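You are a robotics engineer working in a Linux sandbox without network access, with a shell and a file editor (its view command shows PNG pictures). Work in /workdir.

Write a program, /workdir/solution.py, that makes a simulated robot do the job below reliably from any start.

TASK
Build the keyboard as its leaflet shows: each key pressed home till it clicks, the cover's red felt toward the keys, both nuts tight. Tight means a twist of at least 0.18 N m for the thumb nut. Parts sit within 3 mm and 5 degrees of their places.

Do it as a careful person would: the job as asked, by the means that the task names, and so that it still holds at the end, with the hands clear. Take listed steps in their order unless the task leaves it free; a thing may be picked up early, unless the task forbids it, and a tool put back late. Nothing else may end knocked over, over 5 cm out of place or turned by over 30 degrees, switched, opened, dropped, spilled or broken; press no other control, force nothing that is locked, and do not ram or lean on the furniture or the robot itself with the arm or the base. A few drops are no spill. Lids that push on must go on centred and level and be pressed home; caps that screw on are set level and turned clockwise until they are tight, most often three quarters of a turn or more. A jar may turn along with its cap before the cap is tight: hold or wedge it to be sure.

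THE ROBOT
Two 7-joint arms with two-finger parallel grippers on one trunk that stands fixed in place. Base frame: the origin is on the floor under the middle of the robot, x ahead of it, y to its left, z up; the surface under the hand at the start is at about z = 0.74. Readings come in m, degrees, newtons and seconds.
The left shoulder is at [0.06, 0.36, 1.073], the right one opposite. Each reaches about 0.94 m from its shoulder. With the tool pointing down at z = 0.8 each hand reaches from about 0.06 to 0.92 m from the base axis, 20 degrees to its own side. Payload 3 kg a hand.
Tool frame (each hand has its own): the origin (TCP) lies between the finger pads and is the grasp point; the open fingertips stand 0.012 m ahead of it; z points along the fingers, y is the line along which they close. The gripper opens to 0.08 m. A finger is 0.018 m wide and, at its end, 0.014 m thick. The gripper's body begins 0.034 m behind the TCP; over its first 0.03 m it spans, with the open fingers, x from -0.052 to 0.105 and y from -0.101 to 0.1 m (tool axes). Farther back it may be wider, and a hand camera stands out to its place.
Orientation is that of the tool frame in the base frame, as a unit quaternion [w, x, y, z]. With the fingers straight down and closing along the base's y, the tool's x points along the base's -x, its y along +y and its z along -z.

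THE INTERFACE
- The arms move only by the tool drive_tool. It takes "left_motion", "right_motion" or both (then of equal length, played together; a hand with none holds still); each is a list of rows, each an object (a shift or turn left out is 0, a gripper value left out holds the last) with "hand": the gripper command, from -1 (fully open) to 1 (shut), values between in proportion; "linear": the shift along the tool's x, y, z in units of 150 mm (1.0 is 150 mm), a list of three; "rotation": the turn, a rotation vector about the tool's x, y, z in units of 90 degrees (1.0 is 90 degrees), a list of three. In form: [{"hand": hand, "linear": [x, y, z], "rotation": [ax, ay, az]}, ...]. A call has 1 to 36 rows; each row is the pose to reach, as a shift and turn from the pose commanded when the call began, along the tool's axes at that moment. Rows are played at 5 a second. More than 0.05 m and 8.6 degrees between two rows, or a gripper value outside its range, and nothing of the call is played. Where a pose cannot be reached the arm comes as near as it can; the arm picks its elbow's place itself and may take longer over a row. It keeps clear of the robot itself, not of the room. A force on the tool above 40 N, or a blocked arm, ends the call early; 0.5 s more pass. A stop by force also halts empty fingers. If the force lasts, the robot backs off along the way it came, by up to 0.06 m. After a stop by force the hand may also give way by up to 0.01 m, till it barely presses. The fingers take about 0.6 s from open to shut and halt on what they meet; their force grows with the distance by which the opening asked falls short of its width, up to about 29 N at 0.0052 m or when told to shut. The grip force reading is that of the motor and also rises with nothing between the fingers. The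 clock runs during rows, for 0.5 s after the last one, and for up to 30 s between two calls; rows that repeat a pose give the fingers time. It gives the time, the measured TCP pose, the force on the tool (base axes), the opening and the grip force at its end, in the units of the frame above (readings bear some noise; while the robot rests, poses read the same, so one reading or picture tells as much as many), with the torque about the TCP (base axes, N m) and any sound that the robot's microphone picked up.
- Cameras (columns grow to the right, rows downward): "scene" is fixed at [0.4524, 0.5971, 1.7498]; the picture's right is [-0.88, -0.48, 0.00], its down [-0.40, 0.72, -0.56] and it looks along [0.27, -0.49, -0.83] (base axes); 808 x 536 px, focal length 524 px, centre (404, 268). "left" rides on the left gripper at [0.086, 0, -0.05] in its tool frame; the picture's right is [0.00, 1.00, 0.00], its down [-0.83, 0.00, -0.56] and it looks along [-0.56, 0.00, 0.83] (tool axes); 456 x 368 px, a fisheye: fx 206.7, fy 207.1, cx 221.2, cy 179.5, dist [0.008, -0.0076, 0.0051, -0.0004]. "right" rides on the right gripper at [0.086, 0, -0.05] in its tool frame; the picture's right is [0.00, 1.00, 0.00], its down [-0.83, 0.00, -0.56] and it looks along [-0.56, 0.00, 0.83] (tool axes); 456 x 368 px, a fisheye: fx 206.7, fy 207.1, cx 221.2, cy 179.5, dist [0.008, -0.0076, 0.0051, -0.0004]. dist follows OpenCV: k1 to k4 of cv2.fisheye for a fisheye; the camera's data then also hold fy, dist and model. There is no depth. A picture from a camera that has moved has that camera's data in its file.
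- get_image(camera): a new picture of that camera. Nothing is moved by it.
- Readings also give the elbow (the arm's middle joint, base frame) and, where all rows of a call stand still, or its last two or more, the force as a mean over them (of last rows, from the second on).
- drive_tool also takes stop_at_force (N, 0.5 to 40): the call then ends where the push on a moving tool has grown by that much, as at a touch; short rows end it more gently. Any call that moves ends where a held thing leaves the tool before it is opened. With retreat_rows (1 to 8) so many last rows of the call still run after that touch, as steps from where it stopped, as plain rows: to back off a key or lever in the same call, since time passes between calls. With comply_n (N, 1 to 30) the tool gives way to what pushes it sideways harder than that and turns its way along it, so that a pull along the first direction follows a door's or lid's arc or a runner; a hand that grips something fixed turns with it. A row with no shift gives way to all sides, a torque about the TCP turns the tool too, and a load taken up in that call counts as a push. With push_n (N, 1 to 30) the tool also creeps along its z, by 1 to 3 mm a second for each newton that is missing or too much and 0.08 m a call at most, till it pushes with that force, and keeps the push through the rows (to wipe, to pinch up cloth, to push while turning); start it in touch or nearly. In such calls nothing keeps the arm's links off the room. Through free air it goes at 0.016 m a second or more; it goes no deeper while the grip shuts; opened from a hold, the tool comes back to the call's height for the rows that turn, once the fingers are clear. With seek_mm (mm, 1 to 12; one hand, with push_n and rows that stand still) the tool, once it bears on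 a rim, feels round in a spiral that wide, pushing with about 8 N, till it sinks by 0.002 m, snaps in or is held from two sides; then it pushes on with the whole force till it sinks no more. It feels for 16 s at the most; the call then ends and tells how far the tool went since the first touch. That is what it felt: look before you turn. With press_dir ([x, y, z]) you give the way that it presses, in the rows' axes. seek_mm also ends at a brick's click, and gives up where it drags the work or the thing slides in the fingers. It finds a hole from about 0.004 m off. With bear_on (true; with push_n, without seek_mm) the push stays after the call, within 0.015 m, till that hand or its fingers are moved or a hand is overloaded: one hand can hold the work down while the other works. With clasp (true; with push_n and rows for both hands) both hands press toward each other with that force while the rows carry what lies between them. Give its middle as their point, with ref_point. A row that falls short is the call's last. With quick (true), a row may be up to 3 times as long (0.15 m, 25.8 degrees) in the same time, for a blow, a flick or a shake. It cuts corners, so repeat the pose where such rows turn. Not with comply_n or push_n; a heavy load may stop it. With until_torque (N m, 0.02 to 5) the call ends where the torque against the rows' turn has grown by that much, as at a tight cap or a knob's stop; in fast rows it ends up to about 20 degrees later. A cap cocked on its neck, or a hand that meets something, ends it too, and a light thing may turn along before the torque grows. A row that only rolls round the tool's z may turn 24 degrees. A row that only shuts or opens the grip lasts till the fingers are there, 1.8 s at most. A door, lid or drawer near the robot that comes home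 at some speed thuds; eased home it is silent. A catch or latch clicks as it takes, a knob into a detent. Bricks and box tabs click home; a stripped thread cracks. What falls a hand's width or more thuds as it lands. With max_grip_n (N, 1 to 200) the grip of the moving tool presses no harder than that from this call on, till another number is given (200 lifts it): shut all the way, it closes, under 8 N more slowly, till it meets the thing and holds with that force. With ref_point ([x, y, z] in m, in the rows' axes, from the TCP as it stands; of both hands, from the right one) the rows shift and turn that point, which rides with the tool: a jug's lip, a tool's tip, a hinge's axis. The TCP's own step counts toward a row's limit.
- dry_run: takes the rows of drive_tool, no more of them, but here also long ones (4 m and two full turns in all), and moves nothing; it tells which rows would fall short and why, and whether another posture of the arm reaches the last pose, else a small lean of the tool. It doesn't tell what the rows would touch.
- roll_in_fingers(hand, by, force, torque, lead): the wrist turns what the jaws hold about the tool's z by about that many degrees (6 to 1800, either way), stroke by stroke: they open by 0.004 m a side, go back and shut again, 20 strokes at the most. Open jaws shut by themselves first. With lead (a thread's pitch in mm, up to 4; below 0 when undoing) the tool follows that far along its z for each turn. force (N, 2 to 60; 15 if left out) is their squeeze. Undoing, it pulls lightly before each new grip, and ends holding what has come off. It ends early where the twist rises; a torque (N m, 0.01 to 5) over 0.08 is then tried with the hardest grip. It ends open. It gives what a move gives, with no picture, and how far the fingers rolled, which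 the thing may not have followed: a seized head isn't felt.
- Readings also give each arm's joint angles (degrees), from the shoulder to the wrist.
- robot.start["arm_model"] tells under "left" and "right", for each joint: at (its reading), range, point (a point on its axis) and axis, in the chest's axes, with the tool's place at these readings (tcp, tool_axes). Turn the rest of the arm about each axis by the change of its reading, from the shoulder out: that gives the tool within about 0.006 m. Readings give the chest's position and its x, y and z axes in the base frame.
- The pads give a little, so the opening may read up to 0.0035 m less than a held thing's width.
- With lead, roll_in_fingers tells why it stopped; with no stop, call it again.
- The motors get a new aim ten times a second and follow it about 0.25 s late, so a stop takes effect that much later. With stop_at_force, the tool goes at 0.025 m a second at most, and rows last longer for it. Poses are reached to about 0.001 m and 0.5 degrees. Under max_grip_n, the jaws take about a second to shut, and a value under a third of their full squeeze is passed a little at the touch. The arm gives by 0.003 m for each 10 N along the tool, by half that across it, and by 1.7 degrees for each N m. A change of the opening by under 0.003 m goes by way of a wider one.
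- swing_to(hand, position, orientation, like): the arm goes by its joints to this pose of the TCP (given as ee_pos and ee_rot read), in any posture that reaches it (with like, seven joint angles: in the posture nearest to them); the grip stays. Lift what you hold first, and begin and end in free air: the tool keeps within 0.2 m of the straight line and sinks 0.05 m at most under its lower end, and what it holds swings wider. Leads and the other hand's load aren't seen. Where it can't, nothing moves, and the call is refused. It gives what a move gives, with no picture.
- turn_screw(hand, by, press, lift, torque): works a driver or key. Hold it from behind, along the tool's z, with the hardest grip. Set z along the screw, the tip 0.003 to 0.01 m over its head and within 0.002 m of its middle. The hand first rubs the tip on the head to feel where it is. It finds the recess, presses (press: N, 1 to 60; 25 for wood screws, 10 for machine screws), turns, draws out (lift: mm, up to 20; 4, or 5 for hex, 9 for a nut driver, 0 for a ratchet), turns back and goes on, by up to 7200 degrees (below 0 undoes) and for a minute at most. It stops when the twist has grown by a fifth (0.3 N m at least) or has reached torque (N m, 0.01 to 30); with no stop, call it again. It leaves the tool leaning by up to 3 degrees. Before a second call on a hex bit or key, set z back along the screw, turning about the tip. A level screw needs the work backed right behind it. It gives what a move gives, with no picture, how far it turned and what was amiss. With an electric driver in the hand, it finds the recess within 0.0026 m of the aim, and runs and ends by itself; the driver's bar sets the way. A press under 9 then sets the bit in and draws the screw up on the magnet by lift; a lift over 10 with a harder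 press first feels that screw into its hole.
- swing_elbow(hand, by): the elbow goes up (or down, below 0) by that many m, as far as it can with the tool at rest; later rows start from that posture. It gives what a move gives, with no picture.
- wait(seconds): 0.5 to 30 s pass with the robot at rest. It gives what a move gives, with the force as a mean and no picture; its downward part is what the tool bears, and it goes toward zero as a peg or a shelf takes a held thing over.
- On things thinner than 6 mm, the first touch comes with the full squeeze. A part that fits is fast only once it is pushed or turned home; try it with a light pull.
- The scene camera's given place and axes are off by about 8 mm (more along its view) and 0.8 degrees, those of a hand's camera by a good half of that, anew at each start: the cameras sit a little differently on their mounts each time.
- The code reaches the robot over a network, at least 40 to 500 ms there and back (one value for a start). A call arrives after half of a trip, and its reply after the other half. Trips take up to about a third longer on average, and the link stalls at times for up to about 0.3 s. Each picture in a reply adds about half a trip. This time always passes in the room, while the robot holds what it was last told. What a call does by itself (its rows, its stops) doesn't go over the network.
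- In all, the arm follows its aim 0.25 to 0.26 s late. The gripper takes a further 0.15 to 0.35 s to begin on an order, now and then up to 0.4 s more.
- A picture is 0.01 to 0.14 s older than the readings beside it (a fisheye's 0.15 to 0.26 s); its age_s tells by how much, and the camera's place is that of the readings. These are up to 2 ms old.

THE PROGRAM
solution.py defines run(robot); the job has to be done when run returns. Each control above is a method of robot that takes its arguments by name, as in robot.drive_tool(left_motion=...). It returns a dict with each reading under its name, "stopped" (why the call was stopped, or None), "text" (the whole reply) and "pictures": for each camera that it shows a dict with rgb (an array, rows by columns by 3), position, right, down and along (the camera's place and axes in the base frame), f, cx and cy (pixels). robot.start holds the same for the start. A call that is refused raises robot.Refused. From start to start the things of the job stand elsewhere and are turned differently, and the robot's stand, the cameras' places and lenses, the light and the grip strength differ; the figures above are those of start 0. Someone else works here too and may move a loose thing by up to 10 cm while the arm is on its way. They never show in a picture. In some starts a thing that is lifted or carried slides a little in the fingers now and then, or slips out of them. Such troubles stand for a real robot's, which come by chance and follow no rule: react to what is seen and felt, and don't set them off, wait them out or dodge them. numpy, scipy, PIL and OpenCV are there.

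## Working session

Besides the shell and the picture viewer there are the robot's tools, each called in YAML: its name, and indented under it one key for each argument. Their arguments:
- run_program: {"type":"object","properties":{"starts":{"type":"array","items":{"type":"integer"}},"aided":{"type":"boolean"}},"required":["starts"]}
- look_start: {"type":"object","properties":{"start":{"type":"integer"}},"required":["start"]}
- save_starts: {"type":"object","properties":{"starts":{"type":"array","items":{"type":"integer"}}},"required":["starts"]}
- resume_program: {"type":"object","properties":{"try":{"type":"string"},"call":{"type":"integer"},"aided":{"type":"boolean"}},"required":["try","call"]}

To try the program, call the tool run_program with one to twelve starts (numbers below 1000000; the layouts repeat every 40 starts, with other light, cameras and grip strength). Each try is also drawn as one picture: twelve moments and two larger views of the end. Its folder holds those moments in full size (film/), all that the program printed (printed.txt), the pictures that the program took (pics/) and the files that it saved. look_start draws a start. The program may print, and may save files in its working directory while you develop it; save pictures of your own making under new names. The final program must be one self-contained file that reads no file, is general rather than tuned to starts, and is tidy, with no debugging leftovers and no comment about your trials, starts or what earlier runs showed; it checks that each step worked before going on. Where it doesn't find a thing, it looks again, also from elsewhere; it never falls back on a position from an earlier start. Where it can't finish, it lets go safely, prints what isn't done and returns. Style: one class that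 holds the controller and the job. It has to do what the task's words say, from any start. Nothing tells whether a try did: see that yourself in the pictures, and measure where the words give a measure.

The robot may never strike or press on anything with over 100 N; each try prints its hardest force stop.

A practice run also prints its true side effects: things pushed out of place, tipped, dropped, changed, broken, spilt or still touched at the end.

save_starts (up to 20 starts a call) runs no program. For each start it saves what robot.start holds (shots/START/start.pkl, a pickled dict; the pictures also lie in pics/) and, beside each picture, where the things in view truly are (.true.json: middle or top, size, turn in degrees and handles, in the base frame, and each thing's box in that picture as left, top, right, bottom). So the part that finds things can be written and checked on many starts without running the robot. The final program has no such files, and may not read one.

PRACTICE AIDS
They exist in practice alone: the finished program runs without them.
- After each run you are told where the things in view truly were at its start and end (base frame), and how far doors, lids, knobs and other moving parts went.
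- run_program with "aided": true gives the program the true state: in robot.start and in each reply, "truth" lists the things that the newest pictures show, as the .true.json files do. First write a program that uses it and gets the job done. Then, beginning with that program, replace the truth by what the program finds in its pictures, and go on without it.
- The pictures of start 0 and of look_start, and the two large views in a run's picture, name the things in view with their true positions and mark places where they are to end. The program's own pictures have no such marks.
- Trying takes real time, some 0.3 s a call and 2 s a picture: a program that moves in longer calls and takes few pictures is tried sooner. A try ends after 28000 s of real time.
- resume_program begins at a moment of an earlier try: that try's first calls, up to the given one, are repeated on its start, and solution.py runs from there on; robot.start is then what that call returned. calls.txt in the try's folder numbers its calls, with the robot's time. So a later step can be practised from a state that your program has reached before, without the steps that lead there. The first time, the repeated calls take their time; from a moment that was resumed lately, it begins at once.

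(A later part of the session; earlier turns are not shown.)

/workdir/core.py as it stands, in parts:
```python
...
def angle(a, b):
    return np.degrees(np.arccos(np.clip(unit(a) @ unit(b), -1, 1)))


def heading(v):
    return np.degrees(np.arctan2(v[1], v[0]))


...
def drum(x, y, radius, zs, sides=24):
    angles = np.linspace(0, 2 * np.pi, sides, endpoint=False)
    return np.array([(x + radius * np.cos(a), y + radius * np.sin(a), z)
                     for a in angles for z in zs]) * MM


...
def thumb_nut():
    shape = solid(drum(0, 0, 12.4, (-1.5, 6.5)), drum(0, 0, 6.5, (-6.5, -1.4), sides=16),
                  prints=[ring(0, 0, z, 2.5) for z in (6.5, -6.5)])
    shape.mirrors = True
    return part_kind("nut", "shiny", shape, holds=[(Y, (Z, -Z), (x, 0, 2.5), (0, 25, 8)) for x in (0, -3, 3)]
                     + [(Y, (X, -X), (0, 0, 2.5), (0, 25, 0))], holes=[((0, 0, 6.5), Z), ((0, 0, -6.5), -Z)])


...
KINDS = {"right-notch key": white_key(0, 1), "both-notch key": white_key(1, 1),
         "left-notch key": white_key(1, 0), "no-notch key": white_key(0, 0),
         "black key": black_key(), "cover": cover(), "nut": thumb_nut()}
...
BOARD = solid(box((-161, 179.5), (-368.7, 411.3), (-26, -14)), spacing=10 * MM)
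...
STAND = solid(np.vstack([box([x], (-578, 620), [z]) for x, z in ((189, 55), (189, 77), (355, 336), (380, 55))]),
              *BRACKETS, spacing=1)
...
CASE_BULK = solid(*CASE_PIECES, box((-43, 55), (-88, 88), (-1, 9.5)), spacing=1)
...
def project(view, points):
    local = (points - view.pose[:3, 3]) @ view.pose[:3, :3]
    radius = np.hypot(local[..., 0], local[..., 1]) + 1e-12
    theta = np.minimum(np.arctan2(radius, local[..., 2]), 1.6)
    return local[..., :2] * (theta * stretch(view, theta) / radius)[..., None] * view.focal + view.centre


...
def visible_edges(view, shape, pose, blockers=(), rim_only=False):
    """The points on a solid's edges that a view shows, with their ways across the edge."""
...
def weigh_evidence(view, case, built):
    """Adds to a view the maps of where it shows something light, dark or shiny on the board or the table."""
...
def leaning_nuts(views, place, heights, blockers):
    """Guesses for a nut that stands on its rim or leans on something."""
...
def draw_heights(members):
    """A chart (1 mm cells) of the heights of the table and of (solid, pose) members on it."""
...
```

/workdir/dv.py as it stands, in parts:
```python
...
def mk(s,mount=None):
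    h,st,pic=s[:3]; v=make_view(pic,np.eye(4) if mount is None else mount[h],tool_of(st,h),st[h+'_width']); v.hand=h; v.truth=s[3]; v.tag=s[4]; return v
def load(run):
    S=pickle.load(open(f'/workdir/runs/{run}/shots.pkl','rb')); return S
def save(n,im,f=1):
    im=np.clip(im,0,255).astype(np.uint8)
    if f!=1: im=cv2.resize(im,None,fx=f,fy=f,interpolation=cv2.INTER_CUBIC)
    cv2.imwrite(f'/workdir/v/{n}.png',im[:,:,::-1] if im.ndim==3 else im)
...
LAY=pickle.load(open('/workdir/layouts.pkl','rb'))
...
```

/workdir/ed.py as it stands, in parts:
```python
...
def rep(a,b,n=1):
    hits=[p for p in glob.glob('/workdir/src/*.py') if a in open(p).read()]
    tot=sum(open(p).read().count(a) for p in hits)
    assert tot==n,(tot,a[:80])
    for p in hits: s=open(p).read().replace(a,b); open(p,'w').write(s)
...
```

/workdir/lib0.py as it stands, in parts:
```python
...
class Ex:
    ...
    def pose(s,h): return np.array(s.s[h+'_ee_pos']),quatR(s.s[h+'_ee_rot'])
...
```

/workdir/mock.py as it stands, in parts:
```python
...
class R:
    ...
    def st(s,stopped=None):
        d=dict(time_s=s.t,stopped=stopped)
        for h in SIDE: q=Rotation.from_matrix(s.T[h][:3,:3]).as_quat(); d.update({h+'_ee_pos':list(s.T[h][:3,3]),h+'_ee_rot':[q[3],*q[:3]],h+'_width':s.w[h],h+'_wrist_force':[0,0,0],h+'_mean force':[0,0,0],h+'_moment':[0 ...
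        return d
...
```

```bash
cd /workdir && sed -n 381,720p src/i_job.py; cat devwrap.py
```

```text
        self.loose.append(part)
        if perched:
            self.dropped = held.name
        self.open_to(held.hand, held.width + spare)
        return part

    def set_down(self, goal, posed):
        """Lets the held part down till it stands as posed, from where it is to come to rest at goal."""
        held = self.held
        self.travel(held.hand, shift(30 * MM * Z) @ posed @ inverse(held.pose))
        self.sight_load()
        self.glide(held.hand, shift(12 * MM * Z) @ posed @ inverse(held.pose))
        self.feel(held.hand, -16 * MM * Z, 2, pace=1.2 * MM, slow_for=10 * MM)
        part = self.let_go(10 * MM, goal)
        lift = way_out(self.chart(part), held.hand, self.tool(held.hand), self.width(held.hand), KINDS[part.name].shape, goal)
        self.rise(held.hand, 55 * MM * Z if lift is None else lift)

    def put_aside(self):
        """Sets the held part down on the nearest free spot, whichever way it can."""
        held, scene = self.held, Record(chart=self.chart())
        grip, near = inverse(held.pose), self.tool(held.hand)[:3, 3]
        as_held = spun(np.eye(4), self.tool(held.hand) @ held.pose)
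        rests = RESTS[KINDS[held.name].family] + [(rest, 0) for rest in (turn(X, 90), turn(X, -90), turn(X, 180), as_held)]
        for rest, slack in rests:
            goals, tools, costs = set_down_options(scene, held.name, held.hand, rest, slack, [grip], held.width, near)
            if (rest @ grip)[2, 2] < -0.45 and costs.min(initial=np.inf) < np.inf:
                return self.set_down(goals[costs.argmin()], tools[costs.argmin(), 0] @ held.pose)
        raise Setback(f"no place to set the {held.name} down")

    def nudge(self, part):
        """Pushes a part a little way toward where it can be gripped."""
        push = best_push(Record(chart=self.chart(part)), part.name, part.pose)
        if push is None:
            raise Setback(f"no way to get at the {part.name}")
        self.travel(push.hand, shift(push.lift) @ push.tool)
        tool = self.confirm(push.hand, part) @ push.tool
        self.open_to(push.hand, push.opening)
        self.align(push.hand, shift(push.lift) @ tool, 1.2 * MM)
        part.inspected = False
        if not self.feel(push.hand, -push.lift, 4):
            self.align(push.hand, tool, 0.8 * MM)
            self.feel(push.hand, push.stroke, 6, pace=4 * MM)
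            self.feel(push.hand, -3 * MM * push.way, 6)
            part.pose = push.outcome if push.length <= LONGEST_PUSH else shift(LONGEST_PUSH * push.way) @ part.pose
        self.rise(push.hand, push.lift)

    def carry_on(self, part, seat, direct=True):
        """Makes one move with a part; says whether it is now held ready for its seat."""
        move = self.choose_move(part, seat, direct)
        if move is None:
            self.nudge(part)
            return False
        self.pick(part, move)
        if move.goal is not None:
            self.set_down(move.goal, move.release @ inverse(grips_of(part.name).pose[move.index]))
        return move.goal is None

    # ------------------------------------------------------------ putting a part in its place

    def seat_pose(self, seat):
        """The tool's pose with the held part in its seat."""
        held, grip = self.held, inverse(self.held.pose)
        if held.name == "nut":
            spin = seat_options(Record(chart=self.chart()), "nut", self.case @ seat, grip[None], np.array([held.width]))[held.hand][1][0]
            seat = seat @ turn(Z, spin)
        return self.case @ seat @ grip

    def sink(self, hand, target):
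        """Lets the tool down gently to a pose, yielding to what guides it, till it is there or stuck."""
        offset = target[:3, 3] - self.tool(hand)[:3, 3]
        for _ in range(5):
            before = self.tool(hand)[2, 3]
            stopped = self.feel(hand, offset, 3, pace=max(0.7 * MM, -offset[2] / 30), slow_for=1)
            force, left = np.array(self.state[f"{hand}_wrist_force"]) * [1, 1, 0], self.tool(hand)[2, 3] - target[2, 3]
            if not stopped or left < 0.5 * MM or before - self.tool(hand)[2, 3] < 0.4 * MM:
                return
            offset = -left * Z
            if np.linalg.norm(force) > 1.5:
                self.drive(hand, self.rows(hand, [shift(0.7 * MM * unit(force)) @ self.tool(hand)]))

    def lower_in(self, seat):
        """Lowers the held part over its pins or studs, as far as the fingers can go with it.

        Gives how far above its seat it then is.
        """
        held, hand = self.held, self.held.hand
        entry, caught = ENTRY[KINDS[held.name].family]
        hover = shift(max(entry + 9 * MM, 24 * MM) * Z)
        self.travel(hand, hover @ self.seat_pose(seat))
        for step in SEARCH_STEPS:
            for _ in range(2):
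                self.sight_seat(self.sight_load())
                part = inverse(self.case) @ self.tool(hand) @ held.pose
                spin = turn(Z, heading(part[:3, 0]) if held.name == "nut" else 0)
                target = self.case @ shift(step) @ seat @ spin @ inverse(held.pose)
                if np.less(gap(self.tool(hand), hover @ target), (5 * MM, 3)).all():
                    break
                self.glide(hand, hover @ target)
            lift = release_height(self.chart(), target[None], held.width)[0]
            if lift > caught + 0.4 * MM:
                raise Setback(f"the {held.name} sits too deep in the fingers")
            over = shift((entry + 3 * MM) * Z) @ target
            self.align(hand, hover @ target, 1.5 * MM)
            if not self.feel(hand, over[:3, 3] - self.tool(hand)[:3, 3], 3, pace=1.5 * MM, slow_for=8 * MM):
                self.align(hand, over, 0.7 * MM)
                self.sink(hand, shift(lift * Z) @ target)
            if step.any() and held.name in ("nut", "cover") and self.tool(hand)[2, 3] - target[2, 3] > caught:
                self.drive(hand, [{}] * 2, push_n=6, seek_mm=3, press_dir=(-self.tool(hand)[2, :3]).tolist())
            height = self.tool(hand)[2, 3] - target[2, 3]
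            if height < max(lift + 0.4 * MM, caught):
                return height
            if abs(height - entry) < 4 * MM and height - entry > 0.8 * MM:
                held.gripped = shift((entry - height) * self.tool(hand)[2, :3]) @ held.pose
            self.glide(hand, hover @ target)
        raise Setback(f"the {held.name} does not go into its place")

    def press(self, name, seat, force):
        """Presses a part down with the shut fingers; gives how far above its seat it stays."""
        chart, options = self.chart(), []
        top = KINDS[name].shape.corners[:, 2].max()
        places = ((0, -4), (-30, -4), (-38, 0)) if KINDS[name].family == "white" else ((0, 0),)
        for (rank, place), yaw, pitch, hand in itertools.product(enumerate(places), (0, 180, 90, -90), PITCHES[:9], SIDE):
            tip = np.array([9 * np.sign(-pitch), 0, 12.4]) * MM
            tool = (self.case @ seat @ shift([place[0] * MM, place[1] * MM, top]) @ turn(Z, yaw)
                    @ POINTING_DOWN @ turn(Y, pitch) @ shift(-tip))
            distance, degrees = gap(tool, self.tool(hand))
            options.append((arm_strain(hand, tool[None])[0] + abs(pitch) / 16 + 2 * rank + 3 * (yaw % 180 > 0)
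                            + distance / 0.15 + degrees / 90, hand, tool))
        for cost, hand, tool in sorted(options, key=lambda option: option[0]):
            if cost < np.inf and room(chart, (shift(2 * MM * Z) @ tool)[None], 0)[0] > 0.5 * MM:
                self.open_to(hand, 0)
                self.travel(hand, shift(16 * MM * Z) @ tool)
                touched = self.feel(hand, -(19 + 0.4 * force) * MM * Z, force, pace=1.2 * MM, slow_for=12 * MM)
                height = self.tool(hand)[2, 3] - tool[2, 3]
                self.rise(hand, 30 * MM * Z)
                return height if touched else -np.inf
        raise Setback(f"no way to press the {name}")

    def press_home(self, part, seat):
        """Presses a part that lies on its seat, and makes sure that it is all the way down."""
        part.inspected, height = False, self.press(part.name, seat, 7)
        if HOME < height < 4 * MM:
            height = self.press(part.name, seat, 15)
        if abs(height) > HOME:
            part.pose = shift(np.clip(height, 0, 12 * MM) * Z) @ self.case @ seat
            raise Setback(f"the {part.name} is not home")
        if part.name == "no-notch key" and not self.clicked:
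            self.press(part.name, seat, 15)
        if part.name == "no-notch key" and not self.clicked:
            part.pose, part.inspected = self.case @ seat @ turn(Z, 180), True
            raise Setback(f"the {part.name} does not click this way round")
        self.forget(part)

    def latch_keys(self):
        """Presses the keys again, the latest first, while one has not clicked or has popped up again."""
        for name, seat in self.seated[::-1]:
            if self.unlatched and name.endswith("key"):
                self.press(name, seat, 15)
        if self.unlatched:
            print("A key is down but was not heard to click.")
        self.unlatched = 0

    def turning_range(self, hand, axis):
        """How far the tool can go round a stud from where it is: clockwise and back, in degrees."""
        chart, tool, limits = self.chart(), self.tool(hand), []
        for way in (-1, 1):
            spins = way * np.arange(0, 331, 10)
            tools = np.array([shift(axis) @ turn(Z, spin) @ shift(-axis) @ tool for spin in spins])
            good = (arm_strain(hand, tools) < np.inf) & (room(chart, tools, 34 * MM) > 0) & (abs(wrist_roll(hand, tools)) < 125)
            limits.append(spins[max(np.argmin(np.append(good[1:], False)), 0)])
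        return limits

    def swing(self, hand, axis, degrees, pace, lead=0.0, **options):
        """Turns the tool about an upright axis, pace degrees a row; says whether it was stopped."""
        spins = np.linspace(0, degrees, 2 + int(abs(degrees) / pace))[1:]
        poses = [shift(axis + lead * spin / 360 * Z) @ turn(Z, spin) @ shift(-axis) @ self.tool(hand) for spin in spins]
        return self.drive(hand, self.rows(hand, poses + poses[-1:]), **options)

    def screw_down(self, seat, travel):
        """Turns the held nut clockwise, stroke by stroke, till it is tight; it has about travel to go down.

        It is run down with a light grip, and tightened with a firm one till the twist stops two strokes in a row.
        """
        hand, axis = self.held.hand, (self.case @ seat)[:3, 3]
        start, opening = self.tool(hand), self.held.width + 9 * MM
        low, high = self.turning_range(hand, axis)
        high = min(high, max(low + 180, 0))
        low, spin, turned, firm, stops = max(low, high - 180), 0, 0, False, 0
        if high - low < 20:
            self.rise(hand, 30 * MM * Z)
            raise Setback("there is no room to turn the nut with this grip")
        self.open_to(hand, 0, max_grip_n=12)
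        while True:
            before = self.tool(hand)
            if firm:
                growth = max(TIGHT - self.state[f"{hand}_moment"][2], 0.1)
                stopped = self.swing(hand, axis, max(low - spin, -100), 3, until_torque=growth)
            else:
                stopped = self.swing(hand, axis, low - spin, 16, THREAD_PITCH, quick=True, until_torque=0.1)
            stroke = (upright_yaw(before) - upright_yaw(self.tool(hand)) + 10) % 360 - 10
            turned, stops = turned + stroke, stops + 1 if firm and stopped else 0
            firm = stopped or turned > THREAD_TURNS * 360
            if self.held:
                part = self.let_go(9 * MM, self.case @ seat, perched=True)
            else:
                self.open_to(hand, opening)
            if stops == 2 or turned > 2 * THREAD_TURNS * 360:
                self.rise(hand, 30 * MM * Z)
                return part, stops == 2
            self.swing(hand, axis, high - spin + stroke, 22, quick=True)
            spin, sunk = high, min(THREAD_PITCH * turned / 360, travel)
            self.align(hand, shift(axis - sunk * Z) @ turn(Z, spin) @ shift(-axis) @ start, 0.9 * MM)
            self.open_to(hand, 0, max_grip_n=200 if firm else 12)

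    def install(self, name, seat):
        """Puts the held part in its place and makes sure that it is home."""
        hand = self.held.hand
        height = self.lower_in(seat)
        if name == "nut":
            part, tight = self.screw_down(seat, height)
            self.press_home(part, seat)
            if not tight:
                print("A nut is down, but it slipped in the fingers before it felt tight.")
        else:
            part = self.let_go(RELEASE, self.case @ seat, perched=True)
            self.rise(hand, 18 * MM * Z)
            self.press_home(part, seat)

    # ------------------------------------------------------------ the job

    def next_part(self, name):
        """The loose part that is most likely of the named kind, looked at closely."""
        def doubt(part):
            margin = part.score - part.rivals[name].score if name in part.rivals else 0.3 * (part.name != name)
            return (not part.perched, margin * (1 if part.inspected else 0.2) + 0.001 * (part.name != name),
                    np.linalg.norm(part.pose[:3, 3] - self.case[:3, 3]))

        while True:
            parts = [part for part in self.loose if KINDS[part.name].family == KINDS[name].family]
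            if not parts or (self.dropped and self.missing()[KINDS[self.dropped].family] > 0):
                raise Setback(f"a {name} is missing")
            part = min(parts, key=doubt)
            if part.inspected:
                part.name, part.pose = name, part.rivals[name].pose if part.name != name else part.pose
                return part
            self.inspect(part)

    def hemmed_in(self):
        """The parts on the case, and those behind it that could not be fetched once the keys before them are in."""
        found = []
        for part in self.loose:
            if part.perched or carry(inverse(self.case), part.pose[:3, 3])[0] > 0.08:
                index = max(i for i, (name, _) in enumerate(STEPS) if name == part.name)
                scene = Record(chart=self.chart(part, STEPS[:index]), thorough=False)
                if part.perched or not any(good_moves(scene, part.name, part.pose, self.case @ STEPS[index][1])):
                    found.append((part, self.case @ STEPS[index][1]))
        return found

    def back_off(self, hand):
        """Takes a low hand up from where it was working, and sets a twisted arm straight."""
        for offset in (Z, unit(Z - self.case[:3, 0])):
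            tool = shift(40 * MM * offset) @ self.tool(hand)
            if self.tool(hand)[2, 3] < CASE_Z + 70 * MM and room(self.chart(), tool[None], self.width(hand))[0] > 3 * MM:
                self.glide(hand, tool)
                break
        if abs(self.state[f"{hand}_joint angles"][4]) > 110:
            self.rise(hand, np.array([-0.08, 0, 0.12]))
            self.command(self.robot.swing_to, hand=hand, position=PARKED[hand][:3, 3].tolist(),
                         orientation=[0, 0, 1, 0], like=self.robot.start[f"{hand}_joint angles"])

    def recover(self, setback):
        """Gets back to a state from which the job can go on, with both hands empty."""
        for attempt in range(4):
            print(f"Setback: {setback}")
            try:
                if self.held and attempt < 2:
                    self.put_aside()
                elif self.held:
                    hand = self.held.hand
                    self.feel(hand, -0.12 * Z, 3)
                    self.let_go(10 * MM, self.tool(hand) @ self.held.pose, perched=True)
                for hand in SIDE:
                    self.back_off(hand)
                return self.look_for_missing(rounds=1)
            except Setback as another:
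                setback = another

    def make_room(self):
        """Brings the parts that are hard to get at into the open while the case is still empty."""
        for attempt in range(14):
            parts = self.hemmed_in()
            if not parts:
                return
            part, seat = parts[attempt // 3 % len(parts)]
            try:
                self.inspect(part)
                self.carry_on(part, seat, direct=False)
            except Setback as setback:
                self.recover(setback)

    def do_step(self, name, seat):
        self.unlatched, self.clicked = int(name.endswith("key")), False
        for _ in range(20):
            try:
                part = self.next_part(name)
                if np.less(gap(part.pose, self.case @ seat), (5 * MM, 181 if name == "nut" else 3)).all():
                    self.press_home(part, seat)
                elif self.carry_on(part, self.case @ seat):
                    self.install(name, seat)
                else:
                    continue
                self.seated.append((name, seat))
                self.dropped = None
                return
            except Setback as setback:
                self.recover(setback)
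        raise Setback(f"gave up on the {name}")

    def build(self):
        try:
            self.find_case()
            self.look_for_missing(rounds=3)
            self.make_room()
            for name, seat in STEPS:
                self.do_step(name, seat)
                self.latch_keys()
        except Setback as setback:
            print(f"Stopped: {setback}. Not done: {', '.join(name for name, _ in STEPS[len(self.seated):])}.")
        for hand in SIDE:
            try:
                self.park(hand)
            except Setback as setback:
                print(f"Setback: {setback}")


def run(robot):
    Builder(robot).build()


# ---- dev wrapper
import pickle as _pk, time as _t, traceback as _tb, os as _os
np.set_printoptions(precision=1,suppress=True,linewidth=200)
_log=open('log.txt','w'); _shots=open('shots.pkl','wb'); _B=[None]; _stack=[]; _n=[0]; _truth=[None]; _last=[None]
def _pv(T): return np.round(np.r_[T[:3,3]*1000,turn_of(T)],1)
def _tv(h,T): return f"{np.round(T[:3,3]*1000,1)} yaw {upright_yaw(T):.0f} lean {angle(T[:3,2],-Z):.0f}"
def _w(s):
    b=_B[0]; _log.write(f"{b.state['time_s'] if b else 0:7.1f} #{_n[0]} {' '*len(_stack)}{s}\n"); _log.flush()
_FAM={'white piano key':'white','black piano key':'black','hinge cover':'cover','thumb nut':'nut'}
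def _match(name,pose):
    c=[t for t in _truth[0] or [] if _FAM.get(t['name'])==KINDS[name].family]
    if not c: return ''
    t=min(c,key=lambda t:np.linalg.norm(t['centre']-pose[:3,3]))
    return f" | d {np.round((pose[:3,3]-t['centre'])*1000,1)} yaw {wrap(heading(pose[:3,0])-t['yaw']-90):.0f} tilt {angle(pose[:3,2],Z):.0f}/{t['tilt']}"
def _s(x):
    if isinstance(x,np.ndarray): return str(_pv(x)) if x.shape==(4,4) else str(np.round(x*1000,1)) if x.size<7 else 'arr'
    if isinstance(x,Record):
        if hasattr(x,'rivals'): return f"<{x.name} {_pv(x.pose)} {'PERCHED ' if x.perched else ''}sc {getattr(x,'score',0):.2f} b {getattr(x,'borne',0):.2f} in {x.inside:.2f} ar {getattr(x,'around',0):.2f} riv {' '.join(k[:2]+'%.2f'%g.score for k,g in x.rivals.items() if k!=x.name)}{_match(x.name,x.pose)}>"
        if hasattr(x,'twist'): return f"<move {x.hand} {_tv(x.hand,x.tool)} op {x.opening*1000:.0f} tw {x.twist} n {x.carries} cost {x.cost:.1f} -> {_tv(x.hand,x.release)}>"
        if hasattr(x,'stroke'): return f"<push {x.hand} {_tv(x.hand,x.tool)} op {x.opening*1000:.0f} way {heading(x.way):.0f} len {x.length}>"
        return 'rec'
    if isinstance(x,(list,tuple)): return '['+', '.join(_s(y) for y in x[:16])+']'
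    if isinstance(x,float): return '%.4f'%x
    return str(x)[:60]
class _Proxy:
    def __init__(s,r): s._r=r; s.start=r.start; s.Refused=r.Refused
    def __getattr__(s,k):
        def f(**a):
            _n[0]+=1; r=getattr(s._r,k)(**a)
            if k=='get_image':
                _truth[0]=r.get('truth'); b=_B[0]; h=a['camera']; p=dict(r['pictures'][h]); p['rgb']=cv2.imencode('.png',p['rgb'])[1]
                strip=lambda q:Record(**{k:v for k,v in vars(q).items() if k not in('views','rivals')})
                _pk.dump(dict(n=_n[0],hand=h,tool=b.tool(h),width=b.width(h),pic=p,truth=_truth[0],stack=list(_stack),mounts=b.mounts,case=b.case,bench=b.bench,held=b.held,seated=len(b.seated),dropped=b.dropped,loose=[strip(q) for q in b.loose]),_shots); _shots.flush(); _w('picture')
            elif k=='dry_run':
                t=[v for q,v in r.items() if 'short' in q]
                if t: _w('dry: '+t[0][:170])
            else:
                h='left' if 'left_motion' in a else 'right' if 'right_motion' in a else a.get('hand'); b=_B[0]; b.state=r
                if k=='wait':
                    d=max(np.linalg.norm(np.array(r[q+'_ee_pos'])-_last[0][q+'_ee_pos']) for q in SIDE); _last[0]=r
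                    if d>.0005 or r.get('heard'): _w(f". wait {d*1000:.1f} {'HEARD '+str(r['heard']) if r.get('heard') else ''}")
                    return r
                _last[0]=r
                _w(f". {h[0]} {len(a.get(h+'_motion',[]))} {[k for k in a if 'motion' not in k]} {_tv(h,b.tool(h))} F {r[h+'_wrist_force']} M {r[h+'_moment'][2]} w {r[h+'_width']*1000:.1f} j5 {r[h+'_joint angles'][4]:.0f} {'HEARD '+str(r['heard']) if r.get('heard') else ''} {'STOP '+r['stopped'][:110] if r['stopped'] else ''}")
            return r
        return f
def _trace(f,name,skip=0,args=True,after=None):
    def g(*a,**k):
        if args: _w(f"{name} {' '.join(_s(x) for x in a[skip:])}")
        _stack.append(name); t=_t.process_time()
        try: r=f(*a,**k)
        except Setback as e:
            _stack.pop()
            if not getattr(e,'seen',0): e.seen=1; _w(f'SETBACK in {name}: {e}')
            raise
        _stack.pop(); dt=_t.process_time()-t
        if r is not None and _s(r)!='rec' or after: _w(f"{name} = {_s(r)} {after(*a) if after else ''} {'cpu %.0f'%dt if dt>2 else ''}")
        return r
    return g
for _k in 'survey search_case look_for_missing pick set_down put_aside nudge lower_in press screw_down make_room do_step recover'.split(): setattr(Builder,_k,_trace(getattr(Builder,_k),_k,1))
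for _k in 'choose_move hemmed_in confirm turning_range'.split(): setattr(Builder,_k,_trace(getattr(Builder,_k),_k,1,False))
Builder.inspect=_trace(Builder.inspect,'inspect',1,True,lambda b,p:_s(p))
Builder.find_case=_trace(Builder.find_case,'find_case',1,True,lambda b:f"{_pv(b.case)} {[_pv(m) for m in b.mounts.values()]}")
Builder.sight_seat=_trace(Builder.sight_seat,'sight_seat',1,False,lambda b,v:str(_pv(inverse(b.bench)@b.case)))
_fh=fit_held
def fit_held(view,name,held,*a):
    r=_fh(view,name,held,*a); _w(f"fit_held {'SLID' if r[1] else ''} {support([view],KINDS[name].shape,view.tool@r[0])[0]:.2f} {_pv(inverse(held)@r[0])}{_match(name,view.tool@r[0])}"); return r
_se=search
def search(*a):
    r=_se(*a)
    for p in r: _w('found '+_s(p))
    return r
best_push=_trace(best_push,'best_push',1,False); find_perched=_trace(find_perched,'find_perched',1,False)
def run(robot):
    b=Builder(_Proxy(robot)); _last[0]=robot.start; _B[0]=b
    try: DEV(b) if 'DEV' in globals() else b.build()
    except Exception: _w('CRASH '+_tb.format_exc()); print(_tb.format_exc()[-600:])
    import resource; _w(f'END rss {resource.getrusage(0).ru_maxrss//1024} cpu {_t.process_time():.0f} seated {len(b.seated)}')
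```

```bash
cd /workdir && cat mock.py; cat t28.py t29.py; cat ed.py mk.sh lg
```

```text
import sys,os,importlib.util
from t21 import *
n=int(sys.argv[1]); rng=np.random.default_rng(n); PD=float(sys.argv[2]) if len(sys.argv)>2 else 0
C,parts=truth_parts(n); wn=list(rng.permutation([k for k,_ in STEPS[:8]])); G=draw_heights([(BOARD,C),(solid(*CASE_PIECES,spacing=1),C)])
for p in parts:
    if 'notch' in p.name: p.name=str(wn.pop()); p.pose=settle(KINDS[p.name],p.pose,G,(.03,.006))
PIC=pickle.load(open('shots/0/start.pkl','rb'))['pictures']['left']
S=lambda *a:solid(*a,spacing=.01)
STATIC=[(S(box((-400,300),(-560,600),(-60,-26))),(60,90,65)),(BOARD,(110,110,120)),(STAND,(150,120,80)),(S(*CASE_PIECES[:3]),(120,35,35)),(S(box((-60,61.8),(-95.5,95.5),(-3,-.2)),*CASE_PIECES[3:],box((-60.8,89.5),(99,147),(0,8.6))),(40,40,42)),(S(*[pin(x,y) for x,y in PIN_PLACES]),(190,150,60))]
HOLE=S(drum(0,0,2.8,(-.15,.15),sides=8))
class R:
    class Refused(Exception): pass
    def __init__(s):
        s.T={'left':shift([.41,.04,1.055])@POINTING_DOWN,'right':shift([.47,-.28,1.085])@POINTING_DOWN}; s.w={'left':.08,'right':.08}; s.held={}; s.t=0; s.start=s.st()
    def st(s,stopped=None):
        d=dict(time_s=s.t,stopped=stopped)
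        for h in SIDE: q=Rotation.from_matrix(s.T[h][:3,:3]).as_quat(); d.update({h+'_ee_pos':list(s.T[h][:3,3]),h+'_ee_rot':[q[3],*q[:3]],h+'_width':s.w[h],h+'_wrist_force':[0,0,0],h+'_mean force':[0,0,0],h+'_moment':[0,0,0]})
        return d
    def dry_run(s,**k): return {}
    def wait(s,**k): return s.st()
    def drop(s,h):
        p,_=s.held.pop(h)
        for k,seat in STEPS:
            if k==p.name and np.linalg.norm((p.pose-C@seat)[:2,3])<.002:
                if k!='nut': p.pose=C@seat
                return
        p.pose=settle(KINDS[p.name],p.pose,G)
    def drive_tool(s,**k):
        h='left' if 'left_motion' in k else 'right'; T0=s.T[h]; rows=k[h+'_motion']; assert len(rows)<=36; last=T0; s.t+=.5
        for r in rows:
            T=T0@shift(np.array(r.get('linear',[0,0,0]))*.15)@turn(np.array(r.get('rotation',[0,0,0]))*90); m=3 if k.get('quick') else 1; s.t+=.2
            assert gap(T,last)[0]<.05*m and gap(T,last)[1]<8.6*m,gap(T,last)
            if 'stop_at_force' in k:
                tips=hand_points(T[None],s.w[h])[0][0]; H=draw_heights([(KINDS[p.name].shape,p.pose) for p in parts if gap(p.pose,T)[0]<.12 and p is not s.held.get(h,[0])[0]])
                if h in s.held: tips=carry(T@s.held[h][1],KINDS[s.held[h][0].name].shape.corners); H=G*0
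                if s.w[h]==0 or h in s.held:
                    if T[2,3]<last[2,3]-1e-4 and (tips[:,2]-np.maximum(height_at(H,tips),np.minimum(height_at(G,tips),.7658))).min()<-.0007: return s.st('force')
                if abs(T[2,3]-last[2,3])<1e-4 and h not in s.held:
                    for p in parts:
                        if gap(p.pose,T)[0]<.12 and room_from(KINDS[p.name].shape,p.pose,T[None],s.w[h])[0]<0: p.pose=shift((T-last)[:3,3])@p.pose
            if 'until_torque' in k and h in s.held:
                p=s.held[h][0]; p.turned=getattr(p,'turned',0)+gap(T,last)[1]
                if p.turned>1900: return s.st('torque')
            s.T[h]=last=T
            if h in s.held:
                s.held[h][0].pose=T@s.held[h][1]
                if rng.random()<PD and T[2,3]>.8 and 'until_torque' not in k: s.drop(h); s.w[h]=0; return s.st('left')
            if 'hand' in r:
                w=(1-r['hand'])*.04
                if h in s.held:
                    if w>s.w[h]: s.drop(h); s.w[h]=w
                    continue
                for p in parts if w<s.w[h] else ():
                    sh=KINDS[p.name].shape; ray=box((-8,0,8),np.arange(-40,40,.2),(0,5,8,11)); L=inverse(T)@p.pose; hit=ray[contains(sh,carry(inverse(L),ray))&(abs(ray[:,1])<s.w[h]/2)]
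                    if len(hit):
                        if p.name!='nut':
                            a=np.argmax(abs(L[1,1:3]))+1 if abs(L[1,0])<.95 else 0; L=turn_onto(L[:3,a]*np.sign(L[1,a]),Y)@L; hit=ray[contains(sh,carry(inverse(L),ray))]
                        w=np.ptp(hit[:,1]); s.held[h]=(p,shift(-(hit[:,1].min()+w/2)*Y)@L); p.pose=T@s.held[h][1]; break
                s.w[h]=w
        return s.st()
    def get_image(s,camera):
        P=s.T[camera]@shift(EYE); P[:3,:3]=P[:3,:3]@np.array([[0,1,0],[-.829,0,-.559],[-.559,0,.829]]).T; pic=dict(PIC,position=P[:3,3],right=P[:3,0],down=P[:3,1],along=P[:3,2])
        v=Record(focal=np.array([pic['f'],pic['fy']]),dist=pic['dist'],centre=np.array([pic['cx'],pic['cy']]),pose=camera_pose(pic)); D=rays(v,np.dstack(np.meshgrid(np.arange(456),np.arange(368)))); Zb=np.full((368,456),9.); im=np.full((368,456,3),90.)
        items=[(a,C,c) for a,c in STATIC]+[(KINDS[p.name].shape,p.pose,(200,195,180) if KINDS[p.name].shade=='light' else (45,45,48)) for p in parts]+[(HOLE,p.pose@shift(q),(10,10,10)) for p in parts for q,_ in KINDS[p.name].holes]+[(hand_in_view(round(s.w[camera]/MM)),s.T[camera],(150,150,150))]
        for sh,T,c in items:
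            u=project(v,carry(T,np.vstack([sh.points,sh.corners]))); (l,t),(r,b)=np.clip(u.min(0)-2,0,460).astype(int),np.clip(u.max(0)+3,0,460).astype(int)
            if c in((60,90,65),(110,110,120)): l,t,r,b=0,0,456,368
            d=(D[t:b,l:r]@T[:3,:3]).astype(np.float32); e=carry(inverse(T),P[:3,3])
            for pl in np.split(sh.planes,sh.starts[1:]) if d.size else ():
                nd=d@pl[:,:3].T.astype(np.float32); tt=-(pl[:,:3]@e+pl[:,3]).astype(np.float32)/(nd+1e-9); en=np.where(nd<0,tt,-9); k=en.argmax(2); en=en.max(2); ok=(en<np.where(nd>=0,tt,9).min(2))&(en>0)&(en<Zb[t:b,l:r])
                Zb[t:b,l:r][ok]=en[ok]; im[t:b,l:r][ok]=np.outer((.75+(pl[:,:3]@T[:3,:3].T)@[.08,.05,.25])[k[ok]],c)
        pic['rgb']=np.clip(im+rng.normal(0,1,im.shape),0,255).astype(np.uint8); return {'pictures':{camera:pic}}
os.makedirs(f'mock/{n}',exist_ok=True); os.chdir(f'mock/{n}'); sp=importlib.util.spec_from_file_location('sol','/workdir/solution.py'); sol=importlib.util.module_from_spec(sp); sp.loader.exec_module(sol); sol.run(R())
import core
from dv import *
cal=pickle.load(open('cal.pkl','rb')); LAY=pickle.load(open('layouts.pkl','rb')); ims=[]
for n in map(int,sys.argv[1:]):
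    S,_=load(f'005_start{n}'); C,M=cal[n]; T=LAY[n][1]
    V=[mk(s,M) for s in S if isinstance(s[4],str) and s[4]=='survey']
    for v in V: weigh_evidence(v,C,[(CASE_BULK,C)])
    H=draw_heights([(BOARD,C)]); g=carry(C,plan_grid(np.array([-.07,.02,0]),.33,.58,.002))
    F=search(V,g,H,[(CASE_BULK,C),(STAND,C)],[],{'cover':1,'white':8,'black':5,'nut':2})
    print(n,len(F),len(V),[(str((p.pose[:3,3]*1000).round()),round(angle(p.pose[:3,2],Z)),'%.2f %.2f'%(p.borne,p.inside)) for p in F if p.name=='nut'],[(t['centre'],t['tilt']) for t in T if 'nut' in t['name']])
    for t in T:
        if 'nut' in t['name']:
            c=np.array(t['centre']); row=[]
            for v in (nearest_views(V,c,2)*2)[:2]:
                u=project(v,c); row+=[cv2.resize(cv2.getRectSubPix(v.rgb,(48,48),tuple(u)),(144,144),interpolation=cv2.INTER_CUBIC)*1.4,cv2.resize(cv2.getRectSubPix(np.dstack([v.evidence['shiny'],v.known*.2,v.known*0]).astype(np.float32)*255,(24,24),tuple(u/2)),(144,144))]
            W=[mk(s,M) for s in S if not isinstance(s[4],str) and np.linalg.norm(np.array(s[4][1]['centre'])-c)<.003]
            for v in W: weigh_evidence(v,C,[(CASE_BULK,C)])
            if W:
                p=identify(W,'nut',c+[.003,-.002,0],0,H,[(CASE_BULK,C),(STAND,C)]); print('   insp',len(W),np.round((p.pose[:3,3]-c)*1000,1),round(angle(p.pose[:3,2],Z)),t['tilt'],'b %.2f in %.2f ar %.2f'%(p.borne,p.inside,p.around))
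            ims.append(np.hstack(row))
save('a',grid(ims,2))
import core
from dv import *
cal=pickle.load(open('cal.pkl','rb')); LAY=pickle.load(open('layouts.pkl','rb')); ims=[]
for n in (4,28,13,2,18,35):
    S,_=load(f'005_start{n}'); C,M=cal[n]; T=LAY[n][1]; H=draw_heights([(BOARD,C)])
    for t in T:
        c=np.array(t['centre']); W=[mk(s,M) for s in S if not isinstance(s[4],str) and np.linalg.norm(np.array(s[4][1]['centre'])-c)<.003]
        if 'nut' in t['name'] and W:
            for v in W: weigh_evidence(v,C,[(CASE_BULK,C)])
            p=identify(W,'nut',c+[.003,-.002,0],0,H,[(CASE_BULK,C),(STAND,C)],Record(name='nut',pose=shift(c))); row=[]
            print(n,np.round((p.pose[:3,3]-c)*1000,1),round(angle(p.pose[:3,2],Z)),t['tilt'],'b %.2f in %.2f ar %.2f'%(p.borne,p.inside,p.around),'sc %.2f'%p.score)
            for v in W:
                u=project(v,c); im=np.clip(cv2.resize(cv2.getRectSubPix(v.rgb,(56,56),tuple(u)),(280,280),interpolation=cv2.INTER_CUBIC)*1.5,0,255).astype(np.uint8); row.append(im.copy())
                for q in (project(v,visible_edges(v,KINDS['nut'].shape,p.pose).points)-u)*5+139.5: cv2.circle(im,tuple(q.round().astype(int)),2,(255,0,0),-1)
                row.append(im)
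            ims.append(np.hstack(row))
save('a',np.vstack(ims[:3]))
import glob,sys
def rep(a,b,n=1):
    hits=[p for p in glob.glob('/workdir/src/*.py') if a in open(p).read()]
    tot=sum(open(p).read().count(a) for p in hits)
    assert tot==n,(tot,a[:80])
    for p in hits: s=open(p).read().replace(a,b); open(p,'w').write(s)
def func(name,text):
    """replace a whole function/method by name"""
    import re
    for p in glob.glob('/workdir/src/*.py'):
        L=open(p).read().split('\n')
        for i,l in enumerate(L):
            m=re.match(r'( *)def '+name+r'\(',l)
            if m and len(m[1]) in (0,4):
                j=i+1
                while j<len(L) and (not L[j].strip() or L[j].startswith(m[1]+' ')): j+=1
                while not L[j-1].strip(): j-=1
                if not text.strip():
                    while j<len(L) and not L[j].strip(): j+=1
                L[i:j]=text.strip('\n').split('\n') if text.strip() else []; open(p,'w').write('\n'.join(L)); return
    raise KeyError(name)
#!/bin/bash
cd /workdir; ./build.sh; cat core.py devwrap.py $1 > solution.py; python3 -m pyflakes core.py 2>/dev/null; python3 -c "import ast;ast.parse(open('solution.py').read())"
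#!/bin/bash
# lg RUN [from_call to_call] [a]: compact log
d=$(ls -d runs/$1* | tail -1); f=${2:-0}; t=${3:-99999}
awk -v f=$f -v t=$t -v a="$4" '{n=substr($2,2)+0} n>=f&&n<=t&&(a!=""||($3!="."&&$3!="picture"&&$3!="found")||/STOP|HEARD/)' $d/log.txt | sed -E "s/ +/ /g; s/\[ /[/g; s/ \]/]/g; s/-0\.([] ])/0\1/g; s/\.([] ])/\1/g; s/stopped in row/row/; s/the force on the tool changed.*/force/; s/\['stop_at_force'\]/sf/; s/\['quick'\]/q/" | cut -c1-${W:-170}
```

```bash
cd /workdir && export OMP_NUM_THREADS=1 OPENBLAS_NUM_THREADS=1 && python3 - <<'E'
from ed import *
rep("drum(0, 0, 12.4, (-1.5, 6.5))","drum(0, 0, 12.8, (-1.5, 6.5))")
s=open('mock.py').read()
s=s.replace("def st(s,stopped=None):\n        d=dict(time_s=s.t,stopped=stopped)","def st(s,stopped=None,heard=None):\n        d=dict(time_s=s.t,stopped=stopped,heard=heard)")
s=s.replace("h+'_moment':[0,0,0]}","h+'_moment':[0,0,0],h+'_joint angles':[0]*7}")
s=s.replace("<-.0007: return s.st('force')","<-.0007: return s.st('force','snap' if s.w[h]==0 and rng.random()<.8 else None)")
open('mock.py','w').write(s)
E
./mk.sh; (timeout 560 python3 mock.py 5 0.002 > o1.txt 2>&1 &) ; python3 t29.py; python3 t28.py 28 35 13 4 2>&1 | cut -c1-400
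```

```text
4 [-1.   0.6  0.5] 180 180 b 0.72 in 0.94 ar 0.04 sc 1.32
28 [ 0.6  0.3 -0.5] 58 59 b 0.74 in 0.56 ar 0.04 sc 0.67
13 [-2.7  3.5  0.7] 3 90 b 0.47 in 0.80 ar 0.02 sc 0.65
2 [-1.6 -0.1  0.4] 0 0 b 0.84 in 1.00 ar 0.27 sc 1.18
18 [0.3 1.1 0.4] 0 0 b 0.85 in 1.00 ar 0.22 sc 1.22
18 [0.1 1.3 0.5] 0 0 b 0.89 in 0.95 ar 0.00 sc 1.28
35 [-1.  -0.2  0.4] 0 0 b 0.82 in 0.99 ar 0.22 sc 1.15
28 16 8 [('[ 540. -324.  753.]', 153, '0.52 0.93'), ('[557. 315. 758.]', 180, '0.40 0.38')] [([0.88, -0.106, 0.758], 0), ([0.542, -0.325, 0.752], 59)]
   insp 2 [ 1.4 -1.3  0.8] 90 59 b 0.49 in 0.65 ar 0.19
35 16 8 [('[ 701. -213.  758.]', 0, '0.79 0.99'), ('[ 740. -153.  758.]', 0, '0.71 0.94')] [([0.702, -0.212, 0.758], 0), ([0.741, -0.153, 0.758], 0)]
   insp 2 [-1.  -0.2  0.4] 0 0 b 0.82 in 0.99 ar 0.22
13 16 8 [('[ 436. -130.  746.]', 0, '0.86 0.91'), ('[ 561. -405.  753.]', 153, '0.45 0.77')] [([0.436, -0.13, 0.746], 0), ([0.56, -0.402, 0.752], 90)]
   insp 2 [-2.7  3.5  0.7] 3 90 b 0.47 in 0.80 ar 0.02
4 16 8 [('[ 465. -196.  746.]', 180, '0.59 0.95'), ('[ 821. -352.  758.]', 0, '0.73 1.00')] [([0.465, -0.197, 0.746], 180), ([0.822, -0.351, 0.758], 0)]
   insp 2 [-1.   0.6  0.5] 180 180 b 0.72 in 0.94 ar 0.04
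```

View /workdir/v/a.png

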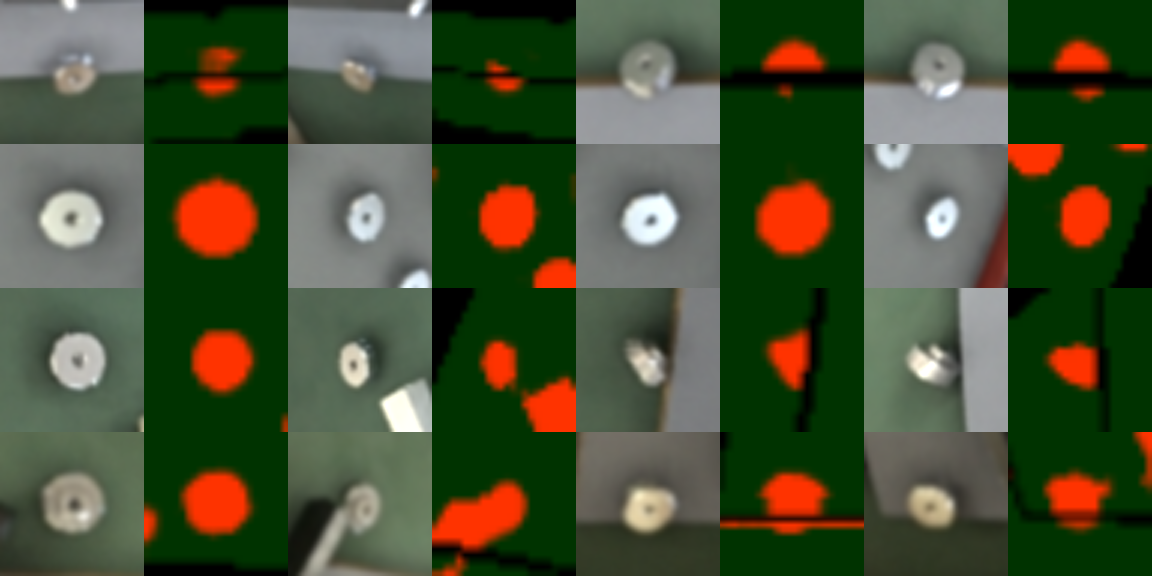

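```bash
cd /workdir && export OMP_NUM_THREADS=1 OPENBLAS_NUM_THREADS=1 && cat > t31.py <<'E'
import core
from dv import *
cal=pickle.load(open('cal.pkl','rb')); LAY=pickle.load(open('layouts.pkl','rb')); ims=[]
n=13
S,_=load(f'005_start{n}'); C,M=cal[n]; T=LAY[n][1]; H=draw_heights([(BOARD,C)])
for t in T:
    c=np.array(t['centre']); W=[mk(s,M) for s in S if not isinstance(s[4],str) and np.linalg.norm(np.array(s[4][1]['centre'])-c)<.003]
    if 'nut' in t['name'] and W:
        print(t)
        for v in W: weigh_evidence(v,C,[(CASE_BULK,C)])
        G=sorted(leaning_nuts(W,c+[.003,-.002,0],H,[(CASE_BULK,C),(STAND,C)]),key=lambda g:-g.borne)
        L=[]
        for g in G:
            if all(angle(g.pose[:3,2],o.pose[:3,2])>15 for o in L) and len(L)<5: L.append(g)
        for p in L:
            row=[]
            print(np.round((p.pose[:3,3]-c)*1000,1),round(angle(p.pose[:3,2],Z)),round(heading(p.pose[:3,2])),'b %.2f len %.0f in %.2f ar %.2f'%(p.borne,p.length,p.inside,p.around),'sc %.2f'%p.score)
            for v in W:
                u=project(v,c); im=np.clip(cv2.resize(cv2.getRectSubPix(v.rgb,(48,48),tuple(u)),(240,240),interpolation=cv2.INTER_CUBIC)*1.3,0,255).astype(np.uint8)
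                if not ims and len(row)==0 and 0: pass
                row.append(im.copy())
                for q in (project(v,visible_edges(v,KINDS['nut'].shape,p.pose).points)-u)*5+119.5: cv2.circle(im,tuple(q.round().astype(int)),2,(255,0,0),-1)
                row.append(im)
            ims.append(np.hstack(row))
save('a',np.vstack(ims[:3]))
E
python3 t31.py; cat o1.txt; tail -3 mock/5/log.txt
```

```text
{'name': 'thumb nut', 'centre': [0.56, -0.402, 0.752], 'size': [0.026, 0.026, 0.013], 'yaw': -139.0, 'tilt': 90, 'foot_top_z': [0.735, 0.769], 'box': [11, 143, 21, 154]}
[ 0.2 -1.7  0.6] 83 130 b 0.69 len 124 in 0.91 ar 0.08 sc 0.63
[ 2.9 -2.2 -0.5] 63 -50 b 0.55 len 117 in 0.84 ar 0.21 sc 0.27
[ 0.5  0.3 -2.7] 33 143 b 0.53 len 219 in 0.84 ar 0.01 sc 0.06
[ 2.2 -0.7 -0.7] 51 149 b 0.53 len 180 in 0.82 ar 0.03 sc 0.32
[ 3.1 -2.8  2.3] 126 124 b 0.48 len 109 in 0.85 ar 0.11 sc 0.48
                  ~~~~~~~^^
  File "/workdir/solution.py", line 2083, in build
    self.make_room()
    ~~~~~~~~~~~~~~^^
  File "/workdir/solution.py", line 2150, in g
    try: r=f(*a,**k)
           ~^^^^^^^^
  File "/workdir/solution.py", line 2056, in make_room
    self.inspect(part)
    ~~~~~~~~~~~~^^^^^^
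  File "/workdir/solution.py", line 2150, in g
    try: r=f(*a,**k)
           ~^^^^^^^^
  File "/workdir/solution.py", line 1667, in inspect
    for side in sides + perched * [-X]])
                        ~~~~~~~~^~~~~~
TypeError: can't multiply sequence by non-int of type 'numpy.bool'

TypeError: can't multiply sequence by non-int of type 'numpy.bool'

   53.8 #80   END rss 252 cpu 98 seated 0
```

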